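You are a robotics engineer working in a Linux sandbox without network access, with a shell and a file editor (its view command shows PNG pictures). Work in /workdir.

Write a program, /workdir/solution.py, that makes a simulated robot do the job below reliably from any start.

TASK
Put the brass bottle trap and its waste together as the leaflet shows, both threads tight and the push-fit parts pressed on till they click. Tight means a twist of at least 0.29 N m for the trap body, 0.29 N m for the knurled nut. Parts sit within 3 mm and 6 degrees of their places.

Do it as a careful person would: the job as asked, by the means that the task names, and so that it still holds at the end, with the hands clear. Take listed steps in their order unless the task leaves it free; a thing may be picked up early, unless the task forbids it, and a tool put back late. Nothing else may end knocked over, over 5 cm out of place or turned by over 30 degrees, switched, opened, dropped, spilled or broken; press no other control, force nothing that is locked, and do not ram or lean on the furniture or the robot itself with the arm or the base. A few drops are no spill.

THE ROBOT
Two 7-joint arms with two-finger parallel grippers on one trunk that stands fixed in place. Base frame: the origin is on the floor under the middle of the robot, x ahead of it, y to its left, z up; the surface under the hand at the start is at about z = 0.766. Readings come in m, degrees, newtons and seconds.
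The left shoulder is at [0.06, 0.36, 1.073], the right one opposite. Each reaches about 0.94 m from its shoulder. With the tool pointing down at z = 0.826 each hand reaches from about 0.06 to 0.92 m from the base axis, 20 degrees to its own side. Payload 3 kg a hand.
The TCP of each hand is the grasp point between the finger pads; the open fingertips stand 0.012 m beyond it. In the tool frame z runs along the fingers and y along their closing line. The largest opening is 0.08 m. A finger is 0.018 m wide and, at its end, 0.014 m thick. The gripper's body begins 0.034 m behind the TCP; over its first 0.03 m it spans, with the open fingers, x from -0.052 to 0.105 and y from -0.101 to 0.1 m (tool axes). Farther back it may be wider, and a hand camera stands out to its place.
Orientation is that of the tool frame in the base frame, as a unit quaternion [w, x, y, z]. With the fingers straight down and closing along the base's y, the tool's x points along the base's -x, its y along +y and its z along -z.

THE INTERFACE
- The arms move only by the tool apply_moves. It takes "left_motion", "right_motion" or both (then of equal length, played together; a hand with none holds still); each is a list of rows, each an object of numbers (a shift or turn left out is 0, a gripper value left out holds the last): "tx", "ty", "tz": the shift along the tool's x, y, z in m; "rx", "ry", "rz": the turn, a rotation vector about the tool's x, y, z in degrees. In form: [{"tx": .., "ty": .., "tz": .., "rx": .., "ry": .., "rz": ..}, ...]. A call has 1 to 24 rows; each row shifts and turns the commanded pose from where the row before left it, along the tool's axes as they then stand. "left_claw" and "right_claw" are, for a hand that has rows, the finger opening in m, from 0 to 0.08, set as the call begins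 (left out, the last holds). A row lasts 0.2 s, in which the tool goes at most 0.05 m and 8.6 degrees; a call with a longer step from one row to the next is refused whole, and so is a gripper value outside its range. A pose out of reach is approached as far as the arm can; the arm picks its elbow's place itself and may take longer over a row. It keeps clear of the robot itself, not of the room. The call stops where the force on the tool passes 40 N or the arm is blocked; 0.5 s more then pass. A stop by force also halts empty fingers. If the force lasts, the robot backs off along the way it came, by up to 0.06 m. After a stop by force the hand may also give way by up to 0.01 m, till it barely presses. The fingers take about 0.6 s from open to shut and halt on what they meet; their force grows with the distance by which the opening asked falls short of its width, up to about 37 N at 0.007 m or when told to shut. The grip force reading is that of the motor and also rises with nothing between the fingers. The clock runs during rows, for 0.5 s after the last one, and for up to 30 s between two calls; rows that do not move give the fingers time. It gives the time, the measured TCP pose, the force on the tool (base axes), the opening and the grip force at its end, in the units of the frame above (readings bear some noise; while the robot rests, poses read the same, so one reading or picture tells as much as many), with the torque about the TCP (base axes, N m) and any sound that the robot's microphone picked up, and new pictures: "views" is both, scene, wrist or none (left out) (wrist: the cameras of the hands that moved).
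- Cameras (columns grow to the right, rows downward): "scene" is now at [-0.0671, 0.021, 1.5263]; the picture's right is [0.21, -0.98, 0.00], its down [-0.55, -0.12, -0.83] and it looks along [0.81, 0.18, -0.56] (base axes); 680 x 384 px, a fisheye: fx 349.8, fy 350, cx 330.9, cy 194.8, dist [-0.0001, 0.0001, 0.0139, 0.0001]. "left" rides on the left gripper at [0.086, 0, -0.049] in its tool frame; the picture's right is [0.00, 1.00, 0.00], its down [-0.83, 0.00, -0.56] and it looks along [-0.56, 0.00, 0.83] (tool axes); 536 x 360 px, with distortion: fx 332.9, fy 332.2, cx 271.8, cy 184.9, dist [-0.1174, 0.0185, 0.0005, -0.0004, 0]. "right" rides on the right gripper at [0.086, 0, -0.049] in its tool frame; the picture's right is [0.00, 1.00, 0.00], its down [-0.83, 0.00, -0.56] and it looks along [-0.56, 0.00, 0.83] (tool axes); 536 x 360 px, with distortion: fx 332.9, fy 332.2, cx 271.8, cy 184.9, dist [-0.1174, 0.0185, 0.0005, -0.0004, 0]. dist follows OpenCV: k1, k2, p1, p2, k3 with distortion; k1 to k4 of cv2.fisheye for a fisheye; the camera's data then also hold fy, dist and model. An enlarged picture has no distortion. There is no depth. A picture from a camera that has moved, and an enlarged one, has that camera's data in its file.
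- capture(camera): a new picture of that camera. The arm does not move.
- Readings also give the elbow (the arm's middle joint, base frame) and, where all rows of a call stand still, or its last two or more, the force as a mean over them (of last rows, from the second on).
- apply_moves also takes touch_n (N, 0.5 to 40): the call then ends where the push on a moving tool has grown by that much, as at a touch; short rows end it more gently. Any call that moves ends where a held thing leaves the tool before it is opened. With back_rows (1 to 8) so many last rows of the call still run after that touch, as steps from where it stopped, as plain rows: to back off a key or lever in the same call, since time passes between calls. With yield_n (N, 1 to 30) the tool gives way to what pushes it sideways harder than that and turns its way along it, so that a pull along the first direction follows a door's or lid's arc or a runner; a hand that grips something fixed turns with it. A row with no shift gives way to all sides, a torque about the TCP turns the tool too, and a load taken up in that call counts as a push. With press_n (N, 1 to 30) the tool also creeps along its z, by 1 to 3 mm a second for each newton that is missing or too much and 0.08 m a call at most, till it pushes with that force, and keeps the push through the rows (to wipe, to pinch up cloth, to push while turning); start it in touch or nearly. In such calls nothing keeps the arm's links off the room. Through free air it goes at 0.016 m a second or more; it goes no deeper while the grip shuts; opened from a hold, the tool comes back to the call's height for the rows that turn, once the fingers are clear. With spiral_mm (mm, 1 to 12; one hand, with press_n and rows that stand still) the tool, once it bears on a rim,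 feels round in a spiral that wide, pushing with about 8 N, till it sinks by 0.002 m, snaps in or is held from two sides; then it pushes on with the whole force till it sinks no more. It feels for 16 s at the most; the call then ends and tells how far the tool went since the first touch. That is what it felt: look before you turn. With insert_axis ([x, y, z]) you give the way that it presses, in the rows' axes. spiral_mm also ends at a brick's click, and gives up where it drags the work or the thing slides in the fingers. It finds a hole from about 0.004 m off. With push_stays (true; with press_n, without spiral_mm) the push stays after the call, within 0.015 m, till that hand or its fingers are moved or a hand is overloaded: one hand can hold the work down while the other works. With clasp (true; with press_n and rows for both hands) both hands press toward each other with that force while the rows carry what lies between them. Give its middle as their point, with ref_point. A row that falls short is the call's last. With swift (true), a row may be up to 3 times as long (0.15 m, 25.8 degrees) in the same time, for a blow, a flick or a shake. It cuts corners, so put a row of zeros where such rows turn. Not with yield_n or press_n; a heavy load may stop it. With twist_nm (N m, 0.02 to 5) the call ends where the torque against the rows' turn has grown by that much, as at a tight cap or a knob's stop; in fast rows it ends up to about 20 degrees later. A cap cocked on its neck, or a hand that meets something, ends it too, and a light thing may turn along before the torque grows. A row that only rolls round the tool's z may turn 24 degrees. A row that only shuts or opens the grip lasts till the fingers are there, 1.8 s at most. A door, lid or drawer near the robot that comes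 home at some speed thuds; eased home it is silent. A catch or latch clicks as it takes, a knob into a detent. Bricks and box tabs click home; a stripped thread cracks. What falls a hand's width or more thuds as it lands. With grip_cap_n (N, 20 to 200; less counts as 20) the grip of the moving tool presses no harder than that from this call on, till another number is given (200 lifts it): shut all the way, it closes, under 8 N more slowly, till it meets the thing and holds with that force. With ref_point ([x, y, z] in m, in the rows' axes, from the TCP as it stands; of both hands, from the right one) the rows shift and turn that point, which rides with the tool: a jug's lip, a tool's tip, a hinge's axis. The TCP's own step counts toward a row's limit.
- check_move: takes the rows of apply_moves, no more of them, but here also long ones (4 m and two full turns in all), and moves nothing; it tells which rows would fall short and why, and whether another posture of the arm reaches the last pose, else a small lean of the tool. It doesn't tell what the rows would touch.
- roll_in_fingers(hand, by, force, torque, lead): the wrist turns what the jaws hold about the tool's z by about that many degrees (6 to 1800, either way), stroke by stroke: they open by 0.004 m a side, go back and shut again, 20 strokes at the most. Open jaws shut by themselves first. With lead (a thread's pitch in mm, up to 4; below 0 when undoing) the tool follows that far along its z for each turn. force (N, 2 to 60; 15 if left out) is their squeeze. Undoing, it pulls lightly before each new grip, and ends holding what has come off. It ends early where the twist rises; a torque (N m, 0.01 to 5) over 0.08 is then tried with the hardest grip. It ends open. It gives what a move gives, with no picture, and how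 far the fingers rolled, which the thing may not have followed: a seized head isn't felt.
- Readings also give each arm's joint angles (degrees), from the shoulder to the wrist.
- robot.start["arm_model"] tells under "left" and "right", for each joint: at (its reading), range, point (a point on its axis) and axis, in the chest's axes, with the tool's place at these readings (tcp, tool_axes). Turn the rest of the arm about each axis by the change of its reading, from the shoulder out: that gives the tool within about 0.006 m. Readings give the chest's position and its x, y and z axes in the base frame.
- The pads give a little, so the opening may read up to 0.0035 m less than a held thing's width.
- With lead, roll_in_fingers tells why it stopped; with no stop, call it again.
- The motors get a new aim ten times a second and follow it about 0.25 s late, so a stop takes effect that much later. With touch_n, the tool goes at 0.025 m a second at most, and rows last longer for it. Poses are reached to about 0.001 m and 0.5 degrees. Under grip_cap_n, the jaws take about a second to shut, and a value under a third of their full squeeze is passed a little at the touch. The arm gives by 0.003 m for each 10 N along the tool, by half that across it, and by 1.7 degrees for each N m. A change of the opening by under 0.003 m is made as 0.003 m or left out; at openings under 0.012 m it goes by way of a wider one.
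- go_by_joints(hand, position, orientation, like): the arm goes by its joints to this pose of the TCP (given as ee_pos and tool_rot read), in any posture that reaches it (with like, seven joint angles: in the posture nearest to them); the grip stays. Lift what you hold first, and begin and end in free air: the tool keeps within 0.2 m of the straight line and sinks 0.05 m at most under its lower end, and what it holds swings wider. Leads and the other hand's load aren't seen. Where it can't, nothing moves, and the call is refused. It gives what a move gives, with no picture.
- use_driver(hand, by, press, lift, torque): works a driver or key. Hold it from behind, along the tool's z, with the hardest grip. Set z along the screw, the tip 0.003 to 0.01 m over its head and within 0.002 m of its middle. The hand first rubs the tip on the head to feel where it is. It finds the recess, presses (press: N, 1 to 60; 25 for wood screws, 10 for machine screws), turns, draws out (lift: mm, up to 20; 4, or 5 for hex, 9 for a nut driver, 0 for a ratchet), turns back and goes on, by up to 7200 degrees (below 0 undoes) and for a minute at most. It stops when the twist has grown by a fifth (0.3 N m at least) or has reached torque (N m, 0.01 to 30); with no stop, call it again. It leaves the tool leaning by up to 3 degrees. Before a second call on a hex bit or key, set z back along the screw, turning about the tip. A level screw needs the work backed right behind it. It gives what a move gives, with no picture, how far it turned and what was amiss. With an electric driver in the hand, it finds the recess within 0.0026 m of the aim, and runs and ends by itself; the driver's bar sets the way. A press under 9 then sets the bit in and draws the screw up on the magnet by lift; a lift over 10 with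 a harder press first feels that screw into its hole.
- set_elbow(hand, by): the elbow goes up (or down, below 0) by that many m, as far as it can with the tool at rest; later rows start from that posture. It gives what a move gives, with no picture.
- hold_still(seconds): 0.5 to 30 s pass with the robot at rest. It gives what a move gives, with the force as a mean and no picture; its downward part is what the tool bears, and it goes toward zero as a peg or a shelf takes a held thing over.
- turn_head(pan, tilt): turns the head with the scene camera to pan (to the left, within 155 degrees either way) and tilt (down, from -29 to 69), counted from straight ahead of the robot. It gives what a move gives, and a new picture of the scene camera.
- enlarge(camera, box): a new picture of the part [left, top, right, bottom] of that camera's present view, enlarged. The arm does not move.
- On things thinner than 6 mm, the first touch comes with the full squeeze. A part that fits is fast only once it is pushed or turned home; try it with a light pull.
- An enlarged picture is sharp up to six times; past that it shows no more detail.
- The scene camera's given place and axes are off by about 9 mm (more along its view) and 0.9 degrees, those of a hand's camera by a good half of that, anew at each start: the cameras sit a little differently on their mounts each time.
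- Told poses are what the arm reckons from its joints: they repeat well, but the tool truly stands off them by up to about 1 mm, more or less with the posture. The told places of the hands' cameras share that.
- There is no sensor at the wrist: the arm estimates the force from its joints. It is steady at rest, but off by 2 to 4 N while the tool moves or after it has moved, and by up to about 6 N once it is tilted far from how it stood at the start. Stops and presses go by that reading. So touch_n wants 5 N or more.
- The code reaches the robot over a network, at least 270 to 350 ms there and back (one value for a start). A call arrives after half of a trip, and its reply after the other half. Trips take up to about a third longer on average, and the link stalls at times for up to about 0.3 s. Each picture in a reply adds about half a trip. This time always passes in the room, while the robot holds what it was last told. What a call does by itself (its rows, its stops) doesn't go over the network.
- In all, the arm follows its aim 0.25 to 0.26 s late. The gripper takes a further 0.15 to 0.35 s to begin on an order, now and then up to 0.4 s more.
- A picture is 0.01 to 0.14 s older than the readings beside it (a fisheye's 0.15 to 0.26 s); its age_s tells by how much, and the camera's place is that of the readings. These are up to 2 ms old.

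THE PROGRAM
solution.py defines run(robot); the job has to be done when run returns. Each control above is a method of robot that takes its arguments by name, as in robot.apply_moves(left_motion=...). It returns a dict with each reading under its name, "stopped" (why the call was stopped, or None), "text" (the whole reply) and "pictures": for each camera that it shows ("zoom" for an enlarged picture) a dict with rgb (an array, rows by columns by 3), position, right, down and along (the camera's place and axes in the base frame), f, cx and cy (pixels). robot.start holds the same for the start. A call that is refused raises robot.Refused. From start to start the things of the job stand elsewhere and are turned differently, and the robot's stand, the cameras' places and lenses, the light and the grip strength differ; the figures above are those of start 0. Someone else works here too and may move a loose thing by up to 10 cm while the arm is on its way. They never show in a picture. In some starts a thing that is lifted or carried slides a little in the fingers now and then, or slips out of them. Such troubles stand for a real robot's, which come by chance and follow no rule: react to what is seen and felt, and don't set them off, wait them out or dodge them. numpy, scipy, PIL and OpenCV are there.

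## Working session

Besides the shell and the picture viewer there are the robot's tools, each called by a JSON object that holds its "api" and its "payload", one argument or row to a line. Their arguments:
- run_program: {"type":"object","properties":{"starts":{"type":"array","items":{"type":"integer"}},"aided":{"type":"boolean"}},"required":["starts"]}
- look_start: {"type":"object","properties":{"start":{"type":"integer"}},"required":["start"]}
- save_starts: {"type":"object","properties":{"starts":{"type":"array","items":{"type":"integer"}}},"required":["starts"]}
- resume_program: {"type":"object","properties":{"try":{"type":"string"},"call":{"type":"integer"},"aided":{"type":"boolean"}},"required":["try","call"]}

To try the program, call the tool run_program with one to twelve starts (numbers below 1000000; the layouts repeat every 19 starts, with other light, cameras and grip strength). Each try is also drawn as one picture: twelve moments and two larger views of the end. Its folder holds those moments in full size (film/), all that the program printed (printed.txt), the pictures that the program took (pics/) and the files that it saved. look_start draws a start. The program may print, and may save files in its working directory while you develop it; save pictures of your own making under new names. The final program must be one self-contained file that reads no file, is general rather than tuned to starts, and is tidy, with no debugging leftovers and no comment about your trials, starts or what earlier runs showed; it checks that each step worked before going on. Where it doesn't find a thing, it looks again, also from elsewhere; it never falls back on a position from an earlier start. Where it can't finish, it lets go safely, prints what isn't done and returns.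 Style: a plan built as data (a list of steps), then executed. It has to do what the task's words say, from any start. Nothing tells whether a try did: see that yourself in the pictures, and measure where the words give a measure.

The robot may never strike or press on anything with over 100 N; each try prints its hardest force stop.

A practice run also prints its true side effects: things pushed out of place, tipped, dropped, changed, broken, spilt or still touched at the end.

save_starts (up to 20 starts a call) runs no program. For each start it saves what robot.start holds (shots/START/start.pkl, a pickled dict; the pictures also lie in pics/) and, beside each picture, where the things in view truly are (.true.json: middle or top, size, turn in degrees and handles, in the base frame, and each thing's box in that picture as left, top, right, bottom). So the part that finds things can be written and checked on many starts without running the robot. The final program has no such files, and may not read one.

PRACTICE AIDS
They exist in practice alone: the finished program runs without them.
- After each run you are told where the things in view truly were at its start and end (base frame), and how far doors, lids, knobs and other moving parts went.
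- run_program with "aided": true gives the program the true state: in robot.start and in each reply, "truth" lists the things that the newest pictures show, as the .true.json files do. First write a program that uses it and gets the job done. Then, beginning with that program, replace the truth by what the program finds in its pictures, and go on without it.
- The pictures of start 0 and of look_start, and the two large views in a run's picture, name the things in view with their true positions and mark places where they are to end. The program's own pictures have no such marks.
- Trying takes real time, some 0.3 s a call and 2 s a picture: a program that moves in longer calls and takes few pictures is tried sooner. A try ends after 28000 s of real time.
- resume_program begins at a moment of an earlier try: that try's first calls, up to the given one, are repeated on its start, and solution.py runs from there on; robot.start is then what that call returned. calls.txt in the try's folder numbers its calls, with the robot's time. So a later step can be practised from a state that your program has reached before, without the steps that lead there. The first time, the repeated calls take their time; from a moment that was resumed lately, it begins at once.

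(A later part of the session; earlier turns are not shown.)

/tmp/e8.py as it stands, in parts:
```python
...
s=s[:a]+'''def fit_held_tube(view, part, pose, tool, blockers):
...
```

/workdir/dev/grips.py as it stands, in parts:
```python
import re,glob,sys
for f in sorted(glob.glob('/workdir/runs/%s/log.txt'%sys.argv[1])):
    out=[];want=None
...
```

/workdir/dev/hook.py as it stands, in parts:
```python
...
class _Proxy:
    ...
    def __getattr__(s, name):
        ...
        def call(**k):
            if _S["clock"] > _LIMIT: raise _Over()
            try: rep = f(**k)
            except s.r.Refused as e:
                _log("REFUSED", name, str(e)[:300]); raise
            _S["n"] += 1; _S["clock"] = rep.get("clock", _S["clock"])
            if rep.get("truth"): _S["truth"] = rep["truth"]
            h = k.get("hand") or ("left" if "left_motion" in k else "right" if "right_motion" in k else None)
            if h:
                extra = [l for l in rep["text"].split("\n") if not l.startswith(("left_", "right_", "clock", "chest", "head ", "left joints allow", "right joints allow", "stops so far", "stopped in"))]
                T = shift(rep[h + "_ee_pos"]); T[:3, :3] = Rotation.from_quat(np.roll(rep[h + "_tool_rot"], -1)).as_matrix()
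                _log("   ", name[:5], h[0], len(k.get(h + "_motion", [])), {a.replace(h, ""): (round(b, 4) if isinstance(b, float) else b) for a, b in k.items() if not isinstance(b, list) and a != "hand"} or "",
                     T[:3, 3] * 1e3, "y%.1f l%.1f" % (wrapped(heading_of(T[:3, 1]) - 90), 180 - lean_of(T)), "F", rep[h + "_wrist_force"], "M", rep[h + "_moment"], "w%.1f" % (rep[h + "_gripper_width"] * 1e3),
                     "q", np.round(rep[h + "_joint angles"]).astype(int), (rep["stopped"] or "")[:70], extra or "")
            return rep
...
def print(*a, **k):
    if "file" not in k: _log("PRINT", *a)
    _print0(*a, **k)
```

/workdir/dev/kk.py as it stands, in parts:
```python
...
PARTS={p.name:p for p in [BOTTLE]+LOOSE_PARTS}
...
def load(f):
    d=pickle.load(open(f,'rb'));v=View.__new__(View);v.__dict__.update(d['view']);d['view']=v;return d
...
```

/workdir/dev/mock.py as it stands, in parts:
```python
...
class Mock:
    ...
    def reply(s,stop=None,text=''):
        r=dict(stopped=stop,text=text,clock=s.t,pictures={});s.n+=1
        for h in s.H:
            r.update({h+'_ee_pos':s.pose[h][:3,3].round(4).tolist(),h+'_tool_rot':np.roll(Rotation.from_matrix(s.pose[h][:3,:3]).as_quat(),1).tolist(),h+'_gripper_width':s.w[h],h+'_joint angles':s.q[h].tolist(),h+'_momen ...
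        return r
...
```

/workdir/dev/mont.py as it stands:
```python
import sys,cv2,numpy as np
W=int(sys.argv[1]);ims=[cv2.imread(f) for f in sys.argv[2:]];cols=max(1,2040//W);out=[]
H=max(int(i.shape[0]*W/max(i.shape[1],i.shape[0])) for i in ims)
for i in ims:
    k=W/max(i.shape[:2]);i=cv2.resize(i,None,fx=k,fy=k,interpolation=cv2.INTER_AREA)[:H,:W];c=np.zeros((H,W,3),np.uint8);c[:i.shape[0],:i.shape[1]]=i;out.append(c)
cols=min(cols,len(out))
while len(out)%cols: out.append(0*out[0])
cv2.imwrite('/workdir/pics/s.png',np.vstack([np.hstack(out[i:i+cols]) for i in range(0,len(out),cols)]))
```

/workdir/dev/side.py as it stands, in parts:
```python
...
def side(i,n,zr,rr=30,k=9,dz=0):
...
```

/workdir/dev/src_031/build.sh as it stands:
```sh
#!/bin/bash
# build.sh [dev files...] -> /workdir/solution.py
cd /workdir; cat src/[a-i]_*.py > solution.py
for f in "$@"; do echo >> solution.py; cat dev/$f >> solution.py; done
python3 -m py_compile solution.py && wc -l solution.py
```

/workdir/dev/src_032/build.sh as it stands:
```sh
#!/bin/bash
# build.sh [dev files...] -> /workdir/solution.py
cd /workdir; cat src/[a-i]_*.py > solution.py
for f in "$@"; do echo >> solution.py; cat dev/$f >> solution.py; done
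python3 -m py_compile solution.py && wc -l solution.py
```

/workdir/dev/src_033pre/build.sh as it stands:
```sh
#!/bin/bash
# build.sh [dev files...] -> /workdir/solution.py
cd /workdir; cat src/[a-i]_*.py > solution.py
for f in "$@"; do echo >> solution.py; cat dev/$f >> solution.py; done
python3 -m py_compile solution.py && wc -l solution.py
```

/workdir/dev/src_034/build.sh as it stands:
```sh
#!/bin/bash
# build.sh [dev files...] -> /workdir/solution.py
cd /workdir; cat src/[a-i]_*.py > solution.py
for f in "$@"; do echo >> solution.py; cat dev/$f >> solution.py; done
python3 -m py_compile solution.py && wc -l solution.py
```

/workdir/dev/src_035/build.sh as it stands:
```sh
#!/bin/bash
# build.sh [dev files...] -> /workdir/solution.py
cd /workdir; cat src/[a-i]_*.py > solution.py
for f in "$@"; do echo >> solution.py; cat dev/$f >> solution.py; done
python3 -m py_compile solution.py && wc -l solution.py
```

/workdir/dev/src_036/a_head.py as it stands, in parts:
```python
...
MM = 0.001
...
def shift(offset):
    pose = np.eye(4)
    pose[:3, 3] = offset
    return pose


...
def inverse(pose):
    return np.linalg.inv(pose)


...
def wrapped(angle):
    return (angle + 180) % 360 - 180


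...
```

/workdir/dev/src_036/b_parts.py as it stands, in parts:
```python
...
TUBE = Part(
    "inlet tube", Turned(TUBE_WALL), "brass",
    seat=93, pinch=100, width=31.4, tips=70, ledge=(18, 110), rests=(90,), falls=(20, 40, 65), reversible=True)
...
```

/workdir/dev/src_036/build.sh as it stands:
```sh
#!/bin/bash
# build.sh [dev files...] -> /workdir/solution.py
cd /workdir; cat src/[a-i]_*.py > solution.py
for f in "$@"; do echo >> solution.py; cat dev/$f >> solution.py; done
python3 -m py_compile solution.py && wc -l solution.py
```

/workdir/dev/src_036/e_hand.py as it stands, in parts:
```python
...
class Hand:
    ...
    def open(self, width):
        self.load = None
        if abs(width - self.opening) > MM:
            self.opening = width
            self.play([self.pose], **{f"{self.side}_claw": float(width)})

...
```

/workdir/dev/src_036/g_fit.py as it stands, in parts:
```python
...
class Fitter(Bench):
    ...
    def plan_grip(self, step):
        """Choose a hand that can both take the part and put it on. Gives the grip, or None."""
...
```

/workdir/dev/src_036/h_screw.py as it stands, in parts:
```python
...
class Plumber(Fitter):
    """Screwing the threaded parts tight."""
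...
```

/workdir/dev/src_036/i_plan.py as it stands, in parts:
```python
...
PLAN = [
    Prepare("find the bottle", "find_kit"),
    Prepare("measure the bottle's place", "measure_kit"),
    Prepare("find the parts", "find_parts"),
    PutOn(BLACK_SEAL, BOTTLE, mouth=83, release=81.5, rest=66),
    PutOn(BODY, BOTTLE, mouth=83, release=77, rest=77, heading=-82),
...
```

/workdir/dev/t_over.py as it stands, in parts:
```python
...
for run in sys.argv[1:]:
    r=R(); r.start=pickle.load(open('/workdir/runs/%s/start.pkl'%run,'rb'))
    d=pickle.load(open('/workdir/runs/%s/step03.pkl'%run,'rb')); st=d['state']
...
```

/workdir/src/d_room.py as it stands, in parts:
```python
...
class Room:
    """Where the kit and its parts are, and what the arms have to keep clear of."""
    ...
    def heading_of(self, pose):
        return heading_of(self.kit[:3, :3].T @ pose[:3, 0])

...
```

View /workdir/runs/036_start239/film.png

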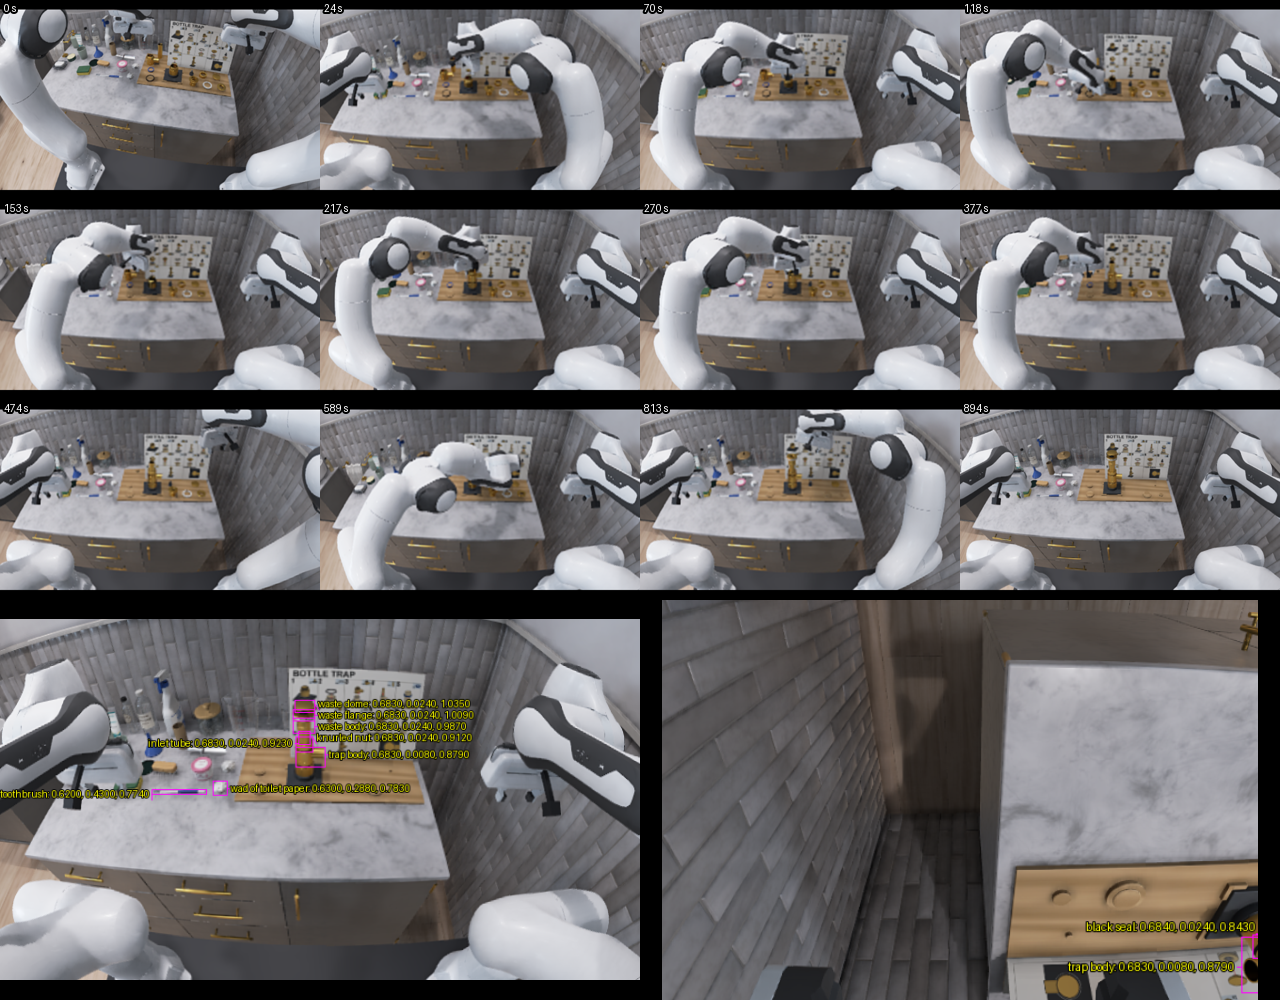

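```bash
cd /workdir; P=runs/036_start239/pics; python3 dev/mont.py 1200 $P/161_zoom.png $P/163_zoom.png $P/172_zoom.png $P/174_zoom.png $P/183_zoom.png $P/190_zoom.png; for n in 161 163 172 174; do python3 -c "
import json;d=json.load(open('$P/${n}_zoom.json'));print({k:d[k] for k in ('position','along','right') if k in d} or d)"; done; cat /tmp/m14.txt /tmp/m7.txt
```

```text
{'position': [0.8025, 0.2537, 0.9721], 'along': [0.2952, -0.8063, -0.5127], 'right': [0.9396, 0.3425, 0.0023]}
{'position': [0.806, 0.2279, 0.9229], 'along': [0.2949, -0.8065, -0.5126], 'right': [0.9397, 0.342, 0.0026]}
{'position': [0.8176, 0.2409, 0.9796], 'along': [0.2573, -0.6991, -0.6672], 'right': [0.9385, 0.3452, 0.0004]}
{'position': [0.8209, 0.2324, 0.9371], 'along': [0.2572, -0.6992, -0.6671], 'right': [0.9386, 0.3451, 0.0003]}
find the bottle                                    True sim 7 calls 4 cpu 9 kit [ 9.971 -1.244  0.   ]
find the bottle                                    True sim 8 calls 4 cpu 9 kit [-8.956 -6.532  0.   ]
```

View /workdir/pics/s.png

```text
read_image /workdir/pics/s.png failed: ret.returncode=1, ret.stderr=b'convert: the picture is 1200x4794 pixels; each side may be at most 4096\n'
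```

```bash
cd /workdir; python3 - <<'E'
import cv2,numpy as np
P='runs/036_start239/pics/'
ims=[cv2.imread(P+'%d_zoom.png'%n) for n in (161,163,172,174)]
ims=[cv2.resize(i,(int(i.shape[1]*360/i.shape[0]),360)) for i in ims]
cv2.imwrite('pics/s.png',np.hstack(ims))
E
```

```text
(no output)
```

View /workdir/pics/s.png

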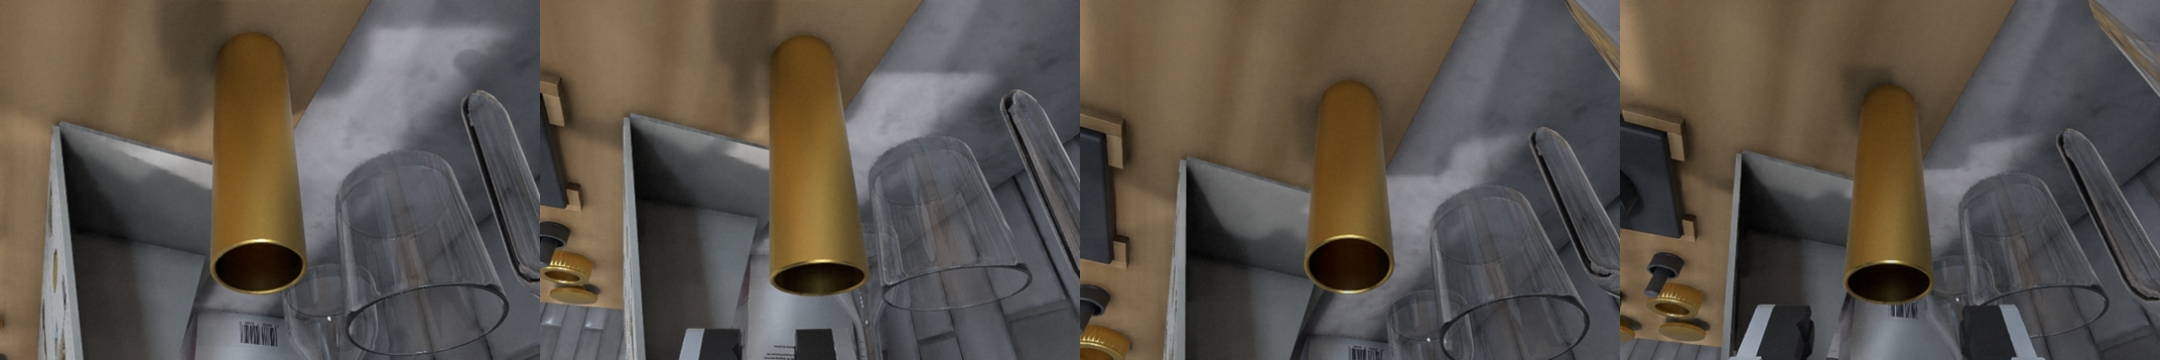

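```bash
cd /workdir/dev; cat > t_tg.py <<'E'
from kk import *
import time,re
class R: Refused=Exception
for run in sys.argv[1:]:
    r=R(); r.start=pickle.load(open('/workdir/runs/%s/start.pkl'%run,'rb'))
    d=pickle.load(open('/workdir/runs/%s/step06.pkl'%run,'rb')); st=d['state']
    log=open('/workdir/runs/%s/log.txt'%run).read(); log=log[:log.index('===== 6')]
    step=PLAN[6]
    for off in ((0,0),(8,0),(0,-8),(8,-8),(0,8),(14,0),(-8,-8),(0,-14)):
        p=Plumber(r); p.room=Room(st['kit']); p.room.loose={PARTS[a]:b for a,b in st['loose'].items()}; p.room.fitted={PARTS[a]:b for a,b in st['fitted'].items()}
        for h in p.hands:
            q=re.findall(r' (?:apply|go_by) %s .* q \[([^\]]*)\]'%h.side[0],log)[-1]; h.reply=dict(h.reply); h.reply[h.side+'_joint angles']=[float(x) for x in q.split()]
        p.room.loose[TUBE]=st['kit']@shift([.175+off[0]*MM,.11+off[1]*MM,0])
        t=time.time(); g=p.plan_grip(step)
        T=g and g.way.path[2]
        print(run,off,'None' if g is None else '%s cost %.1f yaw %.0f tilt %.0f'%(p.hand.side,g.way.cost,wrapped(heading_of(T[:3,1])-90),np.degrees(np.arcsin(-T[2,0]))),'%.1fs'%(time.time()-t),flush=True)
    print('surveyed',(inverse(st['kit'])@st['loose']['inlet tube'])[:3,3]*1e3)
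E
timeout 150 python3 t_tg.py 034_start233 034_start234; cat /tmp/m14.txt /tmp/m7.txt
```

```text
034_start233 (0, 0) left cost 4.5 yaw -75 tilt 15 11.5s
034_start233 (8, 0) None 9.8s
034_start233 (0, -8) left cost 3.8 yaw -70 tilt 15 8.9s
034_start233 (8, -8) None 9.0s
034_start233 (0, 8) left cost 9.1 yaw 150 tilt -60 12.2s
034_start233 (14, 0) None 9.7s
034_start233 (-8, -8) left cost 3.1 yaw -65 tilt 15 9.4s
034_start233 (0, -14) left cost 4.1 yaw -65 tilt 15 9.5s
surveyed [174.   106.66   0.  ]
034_start234 (0, 0) left cost 3.2 yaw -75 tilt 15 9.6s
034_start234 (8, 0) left cost 3.5 yaw -75 tilt 15 9.0s
034_start234 (0, -8) left cost 3.0 yaw -70 tilt 15 7.7s
034_start234 (8, -8) left cost 3.1 yaw -70 tilt 15 9.0s
034_start234 (0, 8) left cost 3.6 yaw -80 tilt 15 8.3s
034_start234 (14, 0) left cost 3.7 yaw -75 tilt 15 8.7s
034_start234 (-8, -8) left cost 2.8 yaw -65 tilt 15 7.7s
find the bottle                                    True sim 7 calls 4 cpu 9 kit [ 9.971 -1.244  0.   ]
measure the bottle's place                         True sim 60 calls 29 cpu 46 kit [-0.032  0.067 -0.4  ]
find the parts                                     True sim 70 calls 36 cpu 118 kit [-0.032  0.067 -0.4  ]
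  mock: gripped black seal left dy 0.02 tool lean 0 q [ 20.  26.  -1. 130.   1.  24. -17.]
  mock: released black seal off 0.47 lean 0.6 z 81.5
put the black seal on the bottle                   True sim 105 calls 58 cpu 142 kit [-0.103 -0.019 -0.4  ]
  mock: gripped trap body left dy -0.15 tool lean 0 q [ 32.  43. -25.  94.  24.  48. -38.]
  mock: released trap body off 0.21 lean 0.4 z 77.0
put the trap body on the bottle                    True sim 134 calls 77 cpu 172 kit [ 0.214 -0.192 -0.4  ]
find the bottle                                    True sim 8 calls 4 cpu 9 kit [-8.956 -6.532  0.   ]
measure the bottle's place                         True sim 60 calls 29 cpu 43 kit [-0.025  0.021 -0.4  ]
find the parts                                     True sim 71 calls 36 cpu 120 kit [-0.025  0.021 -0.4  ]
  mock: gripped black seal left dy 0.11 tool lean 0 q [ 22.  23.   3. 136.  -3.  22.  -7.]
  mock: released black seal off 0.55 lean 0.4 z 81.5
put the black seal on the bottle                   True sim 105 calls 58 cpu 147 kit [ 0.012 -0.088 -0.4  ]
  mock: gripped trap body left dy -0.09 tool lean 15 q [  5.  31.  10. 117.  -2.  18. -16.]
  mock: released trap body off 0.34 lean 0.5 z 77.0
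put the trap body on the bottle                    True sim 135 calls 77 cpu 183 kit [ 0.632 -0.043 -0.4  ]
```

```bash
sleep 200; cat /tmp/m14.txt /tmp/m7.txt | grep -v "mock:" | cut -c1-120
```

```text
find the bottle                                    True sim 7 calls 4 cpu 9 kit [ 9.971 -1.244  0.   ]
measure the bottle's place                         True sim 60 calls 29 cpu 46 kit [-0.032  0.067 -0.4  ]
find the parts                                     True sim 70 calls 36 cpu 118 kit [-0.032  0.067 -0.4  ]
put the black seal on the bottle                   True sim 105 calls 58 cpu 142 kit [-0.103 -0.019 -0.4  ]
put the trap body on the bottle                    True sim 134 calls 77 cpu 172 kit [ 0.214 -0.192 -0.4  ]
screw the trap body tight                          True sim 225 calls 119 cpu 191 kit [ 0.201 -0.055 -0.4  ]
put the inlet tube on the trap body                True sim 267 calls 142 cpu 208 kit [-0.236 -0.375 -0.4  ]
put the blue washer on the inlet tube              True sim 303 calls 161 cpu 228 kit [ 0.259 -0.149 -0.4  ]
put the knurled nut on the inlet tube              True sim 343 calls 182 cpu 249 kit [ 0.068  0.033 -0.4  ]
screw the knurled nut tight                        True sim 519 calls 262 cpu 280 kit [ 0.101  0.46  -0.4  ]
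put the waste body on the inlet tube till it clicks True sim 561 calls 285 cpu 301 kit [-0.083 -0.148 -0.4  ]
put the white seal on the waste body               True sim 593 calls 306 cpu 319 kit [ 0.157  0.097 -0.4  ]
put the flange on the waste body till it clicks    True sim 622 calls 324 cpu 335 kit [ 0.002  0.234 -0.4  ]
put the hair catcher on the flange                 True sim 657 calls 345 cpu 349 kit [ 0.078  0.254 -0.4  ]
put the dome on the hair catcher till it clicks    True sim 689 calls 365 cpu 364 kit [-0.153 -0.048 -0.4  ]
take the hands clear                               True sim 695 calls 367 cpu 364 kit [-0.153 -0.048 -0.4  ]
The trap is put together.
turned [np.float64(1100.7), np.float64(1100.5526877773934)] body heading -102.55306361154786
find the bottle                                    True sim 8 calls 4 cpu 9 kit [-8.956 -6.532  0.   ]
measure the bottle's place                         True sim 60 calls 29 cpu 43 kit [-0.025  0.021 -0.4  ]
find the parts                                     True sim 71 calls 36 cpu 120 kit [-0.025  0.021 -0.4  ]
put the black seal on the bottle                   True sim 105 calls 58 cpu 147 kit [ 0.012 -0.088 -0.4  ]
put the trap body on the bottle                    True sim 135 calls 77 cpu 183 kit [ 0.632 -0.043 -0.4  ]
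screw the trap body tight                          True sim 225 calls 119 cpu 196 kit [ 0.317  0.085 -0.4  ]
put the inlet tube on the trap body                True sim 269 calls 142 cpu 212 kit [ 0.053 -0.349 -0.4  ]
put the blue washer on the inlet tube              True sim 301 calls 160 cpu 231 kit [ 0.134 -0.182 -0.4  ]
put the knurled nut on the inlet tube              True sim 342 calls 181 cpu 253 kit [-0.038  0.055 -0.4  ]
screw the knurled nut tight                        True sim 504 calls 250 cpu 279 kit [-0.091  0.446 -0.4  ]
put the waste body on the inlet tube till it clicks True sim 546 calls 273 cpu 298 kit [-0.114 -0.186 -0.4  ]
put the white seal on the waste body               True sim 580 calls 295 cpu 316 kit [ 0.033  0.08  -0.4  ]
put the flange on the waste body till it clicks    True sim 609 calls 313 cpu 332 kit [ 0.023  0.176 -0.4  ]
put the hair catcher on the flange                 True sim 643 calls 334 cpu 346 kit [ 0.084  0.251 -0.4  ]
put the dome on the hair catcher till it clicks    True sim 675 calls 354 cpu 360 kit [-0.046 -0.077 -0.4  ]
take the hands clear                               True sim 682 calls 356 cpu 361 kit [-0.046 -0.077 -0.4  ]
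The trap is put together.
turned [np.float64(1100.7), np.float64(1100.5246274476185)] body heading -102.72441301300215
```

```bash
cd /workdir; src/build.sh; rm -rf dev/src_038; cp -r src dev/src_038; diff solution.py dev/solution_036.py; cp solution.py dev/solution_038.py
```

```text
1959 solution.py
577,578c577
<     Block((145, 350), (-30, 900), (540, 1500)),    # wall cupboard
<     Block((105, 145), (215, 335), (640, 690)),     # its knobs
---
>     Block((190, 350), (-24, 900), (535, 1500)),    # wall cupboard
```

{"api": "run_program", "payload": {
  "starts": [249,250,251,252,253,254,255,256,261,264]
}}

```text
start 249: the program ran to its end; ended at 943 s after 399 calls; force stops 0; side effects: none; picture: runs/038_start249/film.png
truly, at the start (base frame, m): black seal middle [0.528, 0.26, 0.785], turned -90.0 degrees; inlet tube middle [0.428, 0.088, 0.782], turned -89.0 degrees; blue washer middle [0.605, 0.27, 0.786], turned -90.0 degrees; white seal middle [0.533, -0.09, 0.786], turned -90.0 degrees; hair catcher middle [0.618, 0.01, 0.793], turned -90.0 degrees; trap body middle [0.683, 0.274, 0.808], turned -90.0 degrees; knurled nut middle [0.62, -0.065, 0.784], turned -90.0 degrees; waste body middle [0.533, 0.0, 0.8], turned -90.0 degrees; waste flange middle [0.533, -0.18, 0.784], turned -90.0 degrees; waste dome middle [0.62, -0.155, 0.783], turned -90.0 degrees; bottle trap leaflet middle [0.735, -0.035, 0.923], turned -90.0 degrees; bottle trap board middle [0.638, 0.045, 0.779], turned -90.0 degrees; wad of toilet paper middle [0.53, 0.388, 0.783], turned 8.0 degrees; trap bottle middle [0.583, 0.125, 0.816], turned -90.0 degrees; wad of toilet paper middle [0.624, 0.378, 0.785], turned 121.0 degrees; lid middle [0.6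, 0.46, 0.814], turned -90.0 degrees
truly, at the end (base frame, m): black seal middle [0.581, 0.126, 0.843], turned -89.0 degrees; inlet tube middle [0.582, 0.126, 0.923], turned 147.0 degrees; blue washer middle [0.581, 0.126, 0.915], turned 165.0 degrees; white seal middle [0.582, 0.126, 1.009], turned -120.0 degrees; hair catcher middle [0.582, 0.126, 1.018], turned 0.0 degrees; trap body middle [0.582, 0.11, 0.879], turned -91.0 degrees; knurled nut middle [0.582, 0.126, 0.912], turned -42.0 degrees; waste body middle [0.582, 0.126, 0.987], turned -80.0 degrees; waste flange middle [0.582, 0.126, 1.009], turned -80.0 degrees; waste dome middle [0.582, 0.126, 1.035], turned -30.0 degrees; wad of toilet paper middle [0.53, 0.388, 0.783], turned 8.0 degrees; toothbrush middle [0.52, 0.53, 0.774], turned 92.0 degrees; lid middle [0.6, 0.46, 0.814], turned -90.0 degrees; face cream jar middle [0.6, 0.46, 0.791], turned -90.0 degrees; wad of toilet paper middle [0.624, 0.378, 0.785], turned 121.0 degrees
truly, parts that move: top centre drawer slides from 0 (shut) to 420 (open) mm: 0 at the start, 0 to 0 on the way, 0 at the end
Trying to put the black seal on the bottle: it is not seen on the trap
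The trap is put together.

start 250: the program ran to its end; ended at 863 s after 374 calls; force stops 0; side effects: none; picture: runs/038_start250/film.png
truly, at the start (base frame, m): black seal middle [0.528, 0.11, 0.785], turned -90.0 degrees; inlet tube middle [0.758, 0.085, 0.83], turned -90.0 degrees; blue washer middle [0.605, 0.12, 0.786], turned -90.0 degrees; white seal middle [0.533, -0.24, 0.786], turned -90.0 degrees; hair catcher middle [0.618, -0.14, 0.793], turned -90.0 degrees; trap body middle [0.683, 0.124, 0.808], turned -90.0 degrees; knurled nut middle [0.62, -0.215, 0.784], turned -90.0 degrees; waste body middle [0.533, -0.15, 0.8], turned -90.0 degrees; waste flange middle [0.533, -0.33, 0.784], turned -90.0 degrees; waste dome middle [0.62, -0.305, 0.783], turned -90.0 degrees; bottle trap leaflet middle [0.735, -0.185, 0.923], turned -90.0 degrees; trap bottle middle [0.583, -0.025, 0.816], turned -90.0 degrees; wad of toilet paper middle [0.624, 0.228, 0.785], turned 121.0 degrees; wad of toilet paper middle [0.53, 0.238, 0.783], turned 8.0 degrees; lid middle [0.6, 0.31, 0.814], turned -90.0 degrees; bottle trap board middle [0.638, -0.105, 0.779], turned -90.0 degrees
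truly, at the end (base frame, m): black seal middle [0.582, -0.026, 0.843], turned -112.0 degrees; inlet tube middle [0.583, -0.025, 0.923], turned -132.0 degrees; blue washer middle [0.583, -0.025, 0.915], turned -162.0 degrees; white seal middle [0.583, -0.025, 1.009], turned -88.0 degrees; hair catcher middle [0.583, -0.025, 1.018], turned -20.0 degrees; trap body middle [0.582, -0.041, 0.879], turned -92.0 degrees; knurled nut middle [0.583, -0.025, 0.912], turned -72.0 degrees; waste body middle [0.583, -0.025, 0.987], turned -171.0 degrees; waste flange middle [0.583, -0.025, 1.009], turned -80.0 degrees; waste dome middle [0.583, -0.025, 1.035], turned -49.0 degrees; toothbrush middle [0.52, 0.38, 0.774], turned 92.0 degrees; lid middle [0.6, 0.31, 0.814], turned -90.0 degrees; wad of toilet paper middle [0.53, 0.238, 0.783], turned 8.0 degrees; sponge middle [0.54, 0.58, 0.782]; face cream jar middle [0.6, 0.31, 0.791], turned -90.0 degrees; nail brush middle [0.62, 0.46, 0.783], turned -100.0 degrees
The trap is put together.

start 251: the program ran to its end; ended at 957 s after 406 calls; force stops 0; side effects: none; picture: runs/038_start251/film.png
truly, at the start (base frame, m): black seal middle [0.528, 0.21, 0.785], turned -90.0 degrees; inlet tube middle [0.758, 0.185, 0.83], turned -90.0 degrees; blue washer middle [0.605, 0.22, 0.786], turned -90.0 degrees; white seal middle [0.533, -0.14, 0.786], turned -90.0 degrees; hair catcher middle [0.618, -0.04, 0.793], turned -90.0 degrees; trap body middle [0.683, 0.224, 0.808], turned -90.0 degrees; knurled nut middle [0.62, -0.115, 0.784], turned -90.0 degrees; waste body middle [0.533, -0.05, 0.8], turned -90.0 degrees; waste flange middle [0.533, -0.23, 0.784], turned -90.0 degrees; waste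 dome middle [0.62, -0.205, 0.783], turned -90.0 degrees; bottle trap leaflet middle [0.735, -0.085, 0.923], turned -90.0 degrees; wad of toilet paper middle [0.624, 0.328, 0.785], turned 121.0 degrees; wad of toilet paper middle [0.53, 0.338, 0.783], turned 8.0 degrees; lid middle [0.6, 0.41, 0.814], turned -90.0 degrees; trap bottle middle [0.583, 0.075, 0.816], turned -90.0 degrees; face cream jar middle [0.6, 0.41, 0.791], turned -90.0 degrees
truly, at the end (base frame, m): black seal middle [0.582, 0.076, 0.843], turned -98.0 degrees; inlet tube middle [0.582, 0.076, 0.923], turned -104.0 degrees; blue washer middle [0.582, 0.076, 0.915], turned -153.0 degrees; white seal middle [0.583, 0.077, 1.009], turned -149.0 degrees; hair catcher middle [0.582, 0.076, 1.018], turned -18.0 degrees; trap body middle [0.582, 0.06, 0.879], turned -92.0 degrees; knurled nut middle [0.582, 0.076, 0.912], turned -64.0 degrees; waste body middle [0.582, 0.076, 0.987], turned -65.0 degrees; waste flange middle [0.582, 0.076, 1.009], turned -80.0 degrees; waste dome middle [0.582, 0.076, 1.035], turned -40.0 degrees; wad of toilet paper middle [0.53, 0.338, 0.783], turned 8.0 degrees; toothbrush middle [0.52, 0.48, 0.774], turned 92.0 degrees; lid middle [0.6, 0.41, 0.814], turned -90.0 degrees; face cream jar middle [0.6, 0.41, 0.791], turned -90.0 degrees; wad of toilet paper middle [0.624, 0.328, 0.785], turned 121.0 degrees; nail brush middle [0.62, 0.56, 0.783], turned -100.0 degrees
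Trying to put the white seal on the waste body: it slipped out of the fingers
Trying to put the white seal on the waste body: it first had to be moved to where the fingers can get round it
The trap is put together.

start 252: the program ran to its end; ended at 3571 s after 991 calls; force stops 0; side effects: trap tube on the floor; picture: runs/038_start252/film.png
truly, at the start (base frame, m): black seal middle [0.628, 0.16, 0.785], turned -90.0 degrees; inlet tube middle [0.858, 0.135, 0.83], turned -90.0 degrees; blue washer middle [0.705, 0.17, 0.786], turned -90.0 degrees; white seal middle [0.633, -0.19, 0.786], turned -90.0 degrees; hair catcher middle [0.718, -0.09, 0.793], turned -90.0 degrees; trap body middle [0.783, 0.174, 0.808], turned -90.0 degrees; knurled nut middle [0.72, -0.165, 0.784], turned -90.0 degrees; waste body middle [0.633, -0.1, 0.8], turned -90.0 degrees; waste flange middle [0.633, -0.28, 0.784], turned -90.0 degrees; waste dome middle [0.72, -0.255, 0.783], turned -90.0 degrees; lid middle [0.7, 0.36, 0.814], turned -90.0 degrees; wad of toilet paper middle [0.63, 0.288, 0.783], turned 8.0 degrees; wad of toilet paper middle [0.724, 0.278, 0.785], turned 121.0 degrees; face cream jar middle [0.7, 0.36, 0.791], turned -90.0 degrees; toothbrush middle [0.62, 0.43, 0.774], turned 92.0 degrees; salts scoop middle [0.815, 0.38, 0.781], turned 85.0 degrees
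truly, at the end (base frame, m): black seal middle [0.684, 0.023, 0.843], turned -112.0 degrees; inlet tube middle [0.167, 0.25, 0.016], turned -104.0 degrees; blue washer middle [0.705, 0.169, 0.786], turned -90.0 degrees; white seal middle [0.633, -0.191, 0.786], turned -90.0 degrees; hair catcher middle [0.718, -0.091, 0.793], turned -90.0 degrees; trap body middle [0.684, 0.008, 0.879], turned -90.0 degrees; knurled nut middle [0.72, -0.166, 0.784], turned -90.0 degrees; waste body middle [0.633, -0.101, 0.8], turned -90.0 degrees; waste flange middle [0.633, -0.281, 0.784], turned -90.0 degrees; waste dome middle [0.72, -0.256, 0.783], turned -90.0 degrees; toothbrush middle [0.62, 0.43, 0.774], turned 92.0 degrees; wad of toilet paper middle [0.63, 0.288, 0.783], turned 8.0 degrees
truly, parts that move: top centre drawer slides from 0 (shut) to 420 (open) mm: 0 at the start, 0 to 0 on the way, 0 at the end
Trying to put the inlet tube on the trap body: it slipped out of the fingers
Trying to put the inlet tube on the trap body: the fingers shut to 0.0 mm
Trying to put the inlet tube on the trap body: no hand gets at it
Trying to put the inlet tube on the trap body: no hand gets at it
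Trying to put the inlet tube on the trap body: no hand gets at it
Trying to put the inlet tube on the trap body: no hand gets at it
Trying to put the inlet tube on the trap body: no hand gets at it
Trying to put the inlet tube on the trap body: no hand gets at it
Trying to put the inlet tube on the trap body: no hand gets at it
Trying to put the inlet tube on the trap body: it is nowhere to be seen
Trying to put the inlet tube on the trap body: no hand gets at it
Trying to put the inlet tube on the trap body: no hand gets at it
Not done: put the inlet tube on the trap body; put the blue washer on the inlet tube; put the knurled nut on the inlet tube; screw the knurled nut tight; put the waste body on the inlet tube till it clicks; put the white seal on the waste body; put the flange on the waste body till it clicks; put the hair catcher on the flange; put the dome on the hair catcher till it clicks

start 253: the program ran to its end; ended at 932 s after 402 calls; force stops 0; side effects: none; picture: runs/038_start253/film.png
truly, at the start (base frame, m): black seal middle [0.628, 0.26, 0.785], turned -90.0 degrees; inlet tube middle [0.858, 0.235, 0.83], turned -90.0 degrees; blue washer middle [0.705, 0.27, 0.786], turned -90.0 degrees; white seal middle [0.633, -0.09, 0.786], turned -90.0 degrees; hair catcher middle [0.718, 0.01, 0.793], turned -90.0 degrees; trap body middle [0.783, 0.274, 0.808], turned -90.0 degrees; knurled nut middle [0.72, -0.065, 0.784], turned -90.0 degrees; waste body middle [0.633, 0.0, 0.8], turned -90.0 degrees; waste flange middle [0.633, -0.18, 0.784], turned -90.0 degrees; waste dome middle [0.72, -0.155, 0.783], turned -90.0 degrees; wad of toilet paper middle [0.63, 0.388, 0.783], turned 8.0 degrees; lid middle [0.7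, 0.46, 0.814], turned -90.0 degrees; wad of toilet paper middle [0.724, 0.378, 0.785], turned 121.0 degrees; face cream jar middle [0.7, 0.46, 0.791], turned -90.0 degrees; bottle trap leaflet middle [0.835, -0.035, 0.923], turned -90.0 degrees; trap bottle middle [0.683, 0.125, 0.816], turned -90.0 degrees
truly, at the end (base frame, m): black seal middle [0.682, 0.126, 0.843], turned -96.0 degrees; inlet tube middle [0.682, 0.125, 0.923], turned -83.0 degrees; blue washer middle [0.681, 0.125, 0.915], turned 175.0 degrees; white seal middle [0.682, 0.125, 1.009], turned -88.0 degrees; hair catcher middle [0.682, 0.125, 1.018], turned -77.0 degrees; trap body middle [0.682, 0.11, 0.879], turned -93.0 degrees; knurled nut middle [0.682, 0.125, 0.912], turned -64.0 degrees; waste body middle [0.682, 0.125, 0.987], turned -79.0 degrees; waste flange middle [0.682, 0.125, 1.009], turned -99.0 degrees; waste dome middle [0.682, 0.125, 1.035], turned -59.0 degrees; wad of toilet paper middle [0.63, 0.388, 0.783], turned 8.0 degrees; toothbrush middle [0.62, 0.53, 0.774], turned 92.0 degrees
The trap is put together.

start 254: the program ran to its end; ended at 848 s after 358 calls; force stops 0; side effects: none; picture: runs/038_start254/film.png
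truly, at the start (base frame, m): black seal middle [0.528, 0.16, 0.785], turned -90.0 degrees; inlet tube middle [0.758, 0.135, 0.83], turned -90.0 degrees; blue washer middle [0.605, 0.17, 0.786], turned -90.0 degrees; white seal middle [0.533, -0.19, 0.786], turned -90.0 degrees; hair catcher middle [0.618, -0.09, 0.793], turned -90.0 degrees; trap body middle [0.683, 0.174, 0.808], turned -90.0 degrees; knurled nut middle [0.62, -0.165, 0.784], turned -90.0 degrees; waste body middle [0.533, -0.1, 0.8], turned -90.0 degrees; waste flange middle [0.533, -0.28, 0.784], turned -90.0 degrees; waste dome middle [0.62, -0.255, 0.783], turned -90.0 degrees; wad of toilet paper middle [0.624, 0.278, 0.785], turned 121.0 degrees; lid middle [0.6, 0.36, 0.814], turned -90.0 degrees; wad of toilet paper middle [0.53, 0.288, 0.783], turned 8.0 degrees; face cream jar middle [0.6, 0.36, 0.791], turned -90.0 degrees; bottle trap leaflet middle [0.735, -0.135, 0.923], turned -90.0 degrees; measuring jug middle [0.855, 0.245, 0.838], turned -94.0 degrees
truly, at the end (base frame, m): black seal middle [0.585, 0.025, 0.843], turned -113.0 degrees; inlet tube middle [0.585, 0.025, 0.923], turned -111.0 degrees; blue washer middle [0.585, 0.025, 0.915], turned 169.0 degrees; white seal middle [0.584, 0.025, 1.009], turned -86.0 degrees; hair catcher middle [0.585, 0.025, 1.018], turned -21.0 degrees; trap body middle [0.584, 0.009, 0.879], turned -90.0 degrees; knurled nut middle [0.584, 0.025, 0.912], turned -50.0 degrees; waste body middle [0.585, 0.025, 0.987], turned -49.0 degrees; waste flange middle [0.585, 0.025, 1.009], turned -79.0 degrees; waste dome middle [0.585, 0.025, 1.035], turned -40.0 degrees; toothbrush middle [0.52, 0.43, 0.774], turned 92.0 degrees; wad of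 toilet paper middle [0.53, 0.288, 0.783], turned 8.0 degrees; lid middle [0.6, 0.36, 0.814], turned -90.0 degrees; face cream jar middle [0.6, 0.36, 0.791], turned -90.0 degrees; nail brush middle [0.62, 0.51, 0.783], turned -100.0 degrees; sponge middle [0.54, 0.63, 0.782]
truly, parts that move: spray bottle trigger turns from 0 (shut) to 20 (open) degrees: -0 at the start, -0 to -0 on the way, -0 at the end
The trap is put together.

start 255: the program ran to its end; ended at 860 s after 362 calls; force stops 0; side effects: none; picture: runs/038_start255/film.png
truly, at the start (base frame, m): black seal middle [0.578, 0.21, 0.785], turned -90.0 degrees; inlet tube middle [0.808, 0.185, 0.83], turned -90.0 degrees; blue washer middle [0.655, 0.22, 0.786], turned -90.0 degrees; white seal middle [0.583, -0.14, 0.786], turned -90.0 degrees; hair catcher middle [0.668, -0.04, 0.793], turned -90.0 degrees; trap body middle [0.733, 0.224, 0.808], turned -90.0 degrees; knurled nut middle [0.67, -0.115, 0.784], turned -90.0 degrees; waste body middle [0.583, -0.05, 0.8], turned -90.0 degrees; waste flange middle [0.583, -0.23, 0.784], turned -90.0 degrees; waste dome middle [0.67, -0.205, 0.783], turned -90.0 degrees; wad of toilet paper middle [0.58, 0.338, 0.783], turned 8.0 degrees; lid middle [0.65, 0.41, 0.814], turned -90.0 degrees; wad of toilet paper middle [0.674, 0.328, 0.785], turned 121.0 degrees; face cream jar middle [0.65, 0.41, 0.791], turned -90.0 degrees; trap bottle middle [0.633, 0.075, 0.816], turned -90.0 degrees; toothbrush middle [0.57, 0.48, 0.774], turned 92.0 degrees
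truly, at the end (base frame, m): black seal middle [0.632, 0.077, 0.843], turned -104.0 degrees; inlet tube middle [0.632, 0.076, 0.923], turned -102.0 degrees; blue washer middle [0.631, 0.077, 0.915], turned -161.0 degrees; white seal middle [0.631, 0.076, 1.009], turned -142.0 degrees; hair catcher middle [0.631, 0.076, 1.018], turned 0.0 degrees; trap body middle [0.632, 0.06, 0.879], turned -90.0 degrees; knurled nut middle [0.632, 0.076, 0.912], turned -61.0 degrees; waste body middle [0.632, 0.076, 0.987], turned -70.0 degrees; waste flange middle [0.632, 0.076, 1.009], turned -70.0 degrees; waste dome middle [0.631, 0.076, 1.035], turned -30.0 degrees; toothbrush middle [0.57, 0.48, 0.774], turned 92.0 degrees; wad of toilet paper middle [0.58, 0.338, 0.783], turned 8.0 degrees; lid middle [0.65, 0.41, 0.814], turned -90.0 degrees; face cream jar middle [0.65, 0.41, 0.791], turned -90.0 degrees
The trap is put together.

start 256: the program ran to its end; ended at 896 s after 389 calls; force stops 0; side effects: none; picture: runs/038_start256/film.png
truly, at the start (base frame, m): black seal middle [0.628, 0.21, 0.785], turned -90.0 degrees; inlet tube middle [0.858, 0.185, 0.83], turned -90.0 degrees; blue washer middle [0.705, 0.22, 0.786], turned -90.0 degrees; white seal middle [0.633, -0.14, 0.786], turned -90.0 degrees; hair catcher middle [0.718, -0.04, 0.793], turned -90.0 degrees; trap body middle [0.783, 0.224, 0.808], turned -90.0 degrees; knurled nut middle [0.72, -0.115, 0.784], turned -90.0 degrees; waste body middle [0.633, -0.05, 0.8], turned -90.0 degrees; waste flange middle [0.633, -0.23, 0.784], turned -90.0 degrees; waste dome middle [0.72, -0.205, 0.783], turned -90.0 degrees; wad of toilet paper middle [0.63, 0.338, 0.783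], turned 8.0 degrees; wad of toilet paper middle [0.724, 0.328, 0.785], turned 121.0 degrees; trap bottle middle [0.683, 0.075, 0.816], turned -90.0 degrees; lid middle [0.7, 0.41, 0.814], turned -90.0 degrees; face cream jar middle [0.7, 0.41, 0.791], turned -90.0 degrees; toothbrush middle [0.62, 0.48, 0.774], turned 92.0 degrees
truly, at the end (base frame, m): black seal middle [0.684, 0.075, 0.843], turned -106.0 degrees; inlet tube middle [0.684, 0.075, 0.923], turned -85.0 degrees; blue washer middle [0.685, 0.075, 0.915], turned -158.0 degrees; white seal middle [0.684, 0.076, 1.009], turned -129.0 degrees; hair catcher middle [0.683, 0.075, 1.018], turned -10.0 degrees; trap body middle [0.683, 0.06, 0.879], turned -92.0 degrees; knurled nut middle [0.684, 0.075, 0.912], turned -64.0 degrees; waste body middle [0.684, 0.075, 0.987], turned -81.0 degrees; waste flange middle [0.684, 0.075, 1.009], turned -70.0 degrees; waste dome middle [0.683, 0.075, 1.035], turned -60.0 degrees; toothbrush middle [0.62, 0.48, 0.774], turned 92.0 degrees; wad of toilet paper middle [0.63, 0.338, 0.783], turned 8.0 degrees
The trap is put together.

start 261: the program ran to its end; ended at 916 s after 398 calls; force stops 0; side effects: none; picture: runs/038_start261/film.png
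truly, at the start (base frame, m): black seal middle [0.578, 0.21, 0.785], turned -90.0 degrees; inlet tube middle [0.808, 0.185, 0.83], turned -90.0 degrees; blue washer middle [0.655, 0.22, 0.786], turned -90.0 degrees; white seal middle [0.583, -0.14, 0.786], turned -90.0 degrees; hair catcher middle [0.668, -0.04, 0.793], turned -90.0 degrees; trap body middle [0.733, 0.224, 0.808], turned -90.0 degrees; knurled nut middle [0.67, -0.115, 0.784], turned -90.0 degrees; waste body middle [0.583, -0.05, 0.8], turned -90.0 degrees; waste flange middle [0.583, -0.23, 0.784], turned -90.0 degrees; waste dome middle [0.67, -0.205, 0.783], turned -90.0 degrees; bottle trap leaflet middle [0.785, -0.085, 0.923], turned -90.0 degrees; lid middle [0.65, 0.41, 0.814], turned -90.0 degrees; bottle trap board middle [0.688, -0.005, 0.779], turned -90.0 degrees; wad of toilet paper middle [0.674, 0.328, 0.785], turned 121.0 degrees; wad of toilet paper middle [0.58, 0.338, 0.783], turned 8.0 degrees; face cream jar middle [0.65, 0.41, 0.791], turned -90.0 degrees
truly, at the end (base frame, m): black seal middle [0.632, 0.076, 0.843], turned -99.0 degrees; inlet tube middle [0.632, 0.076, 0.923], turned -125.0 degrees; blue washer middle [0.631, 0.076, 0.915], turned 164.0 degrees; white seal middle [0.632, 0.076, 1.009], turned -158.0 degrees; hair catcher middle [0.631, 0.075, 1.018], turned 17.0 degrees; trap body middle [0.632, 0.06, 0.879], turned -89.0 degrees; knurled nut middle [0.632, 0.076, 0.912], turned -65.0 degrees; waste body middle [0.632, 0.076, 0.987], turned -70.0 degrees; waste flange middle [0.632, 0.076, 1.009], turned -70.0 degrees; waste dome middle [0.631, 0.075, 1.035], turned -30.0 degrees; toothbrush middle [0.57, 0.48, 0.774], turned 92.0 degrees; wad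 of toilet paper middle [0.58, 0.338, 0.783], turned 8.0 degrees; lid middle [0.65, 0.41, 0.814], turned -90.0 degrees; face cream jar middle [0.65, 0.41, 0.791], turned -90.0 degrees
Trying to put the white seal on the waste body: it slipped out of the fingers
The trap is put together.

start 264: the program ran to its end; ended at 881 s after 381 calls; force stops 0; side effects: none; picture: runs/038_start264/film.png
truly, at the start (base frame, m): black seal middle [0.578, 0.21, 0.785], turned -90.0 degrees; inlet tube middle [0.808, 0.185, 0.83], turned -90.0 degrees; blue washer middle [0.655, 0.22, 0.786], turned -90.0 degrees; white seal middle [0.583, -0.14, 0.786], turned -90.0 degrees; hair catcher middle [0.668, -0.04, 0.793], turned -90.0 degrees; trap body middle [0.733, 0.224, 0.808], turned -90.0 degrees; knurled nut middle [0.67, -0.115, 0.784], turned -90.0 degrees; waste body middle [0.583, -0.05, 0.8], turned -90.0 degrees; waste flange middle [0.583, -0.23, 0.784], turned -90.0 degrees; waste dome middle [0.67, -0.205, 0.783], turned -90.0 degrees; lid middle [0.65, 0.41, 0.814], turned -90.0 degrees; wad of toilet paper middle [0.58, 0.338, 0.783], turned 8.0 degrees; wad of toilet paper middle [0.674, 0.328, 0.785], turned 121.0 degrees; face cream jar middle [0.65, 0.41, 0.791], turned -90.0 degrees; toothbrush middle [0.57, 0.48, 0.774], turned 92.0 degrees; trap bottle middle [0.633, 0.075, 0.816], turned -90.0 degrees
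truly, at the end (base frame, m): black seal middle [0.633, 0.075, 0.843], turned -110.0 degrees; inlet tube middle [0.633, 0.075, 0.923], turned -124.0 degrees; blue washer middle [0.632, 0.075, 0.915], turned 163.0 degrees; white seal middle [0.633, 0.075, 1.009], turned -110.0 degrees; hair catcher middle [0.633, 0.075, 1.018], turned -10.0 degrees; trap body middle [0.632, 0.059, 0.879], turned -94.0 degrees; knurled nut middle [0.633, 0.075, 0.912], turned -56.0 degrees; waste body middle [0.633, 0.075, 0.987], turned -71.0 degrees; waste flange middle [0.633, 0.075, 1.009], turned -61.0 degrees; waste dome middle [0.633, 0.075, 1.035], turned -40.0 degrees; toothbrush middle [0.57, 0.48, 0.774], turned 92.0 degrees; wad of toilet paper middle [0.58, 0.338, 0.783], turned 8.0 degrees; lid middle [0.65, 0.41, 0.814], turned -90.0 degrees; face cream jar middle [0.65, 0.41, 0.791], turned -90.0 degrees
The trap is put together.
```

```bash
cd /workdir; cmp solution.py runs/038_start252/solution.py && echo same
```

```text
same
```

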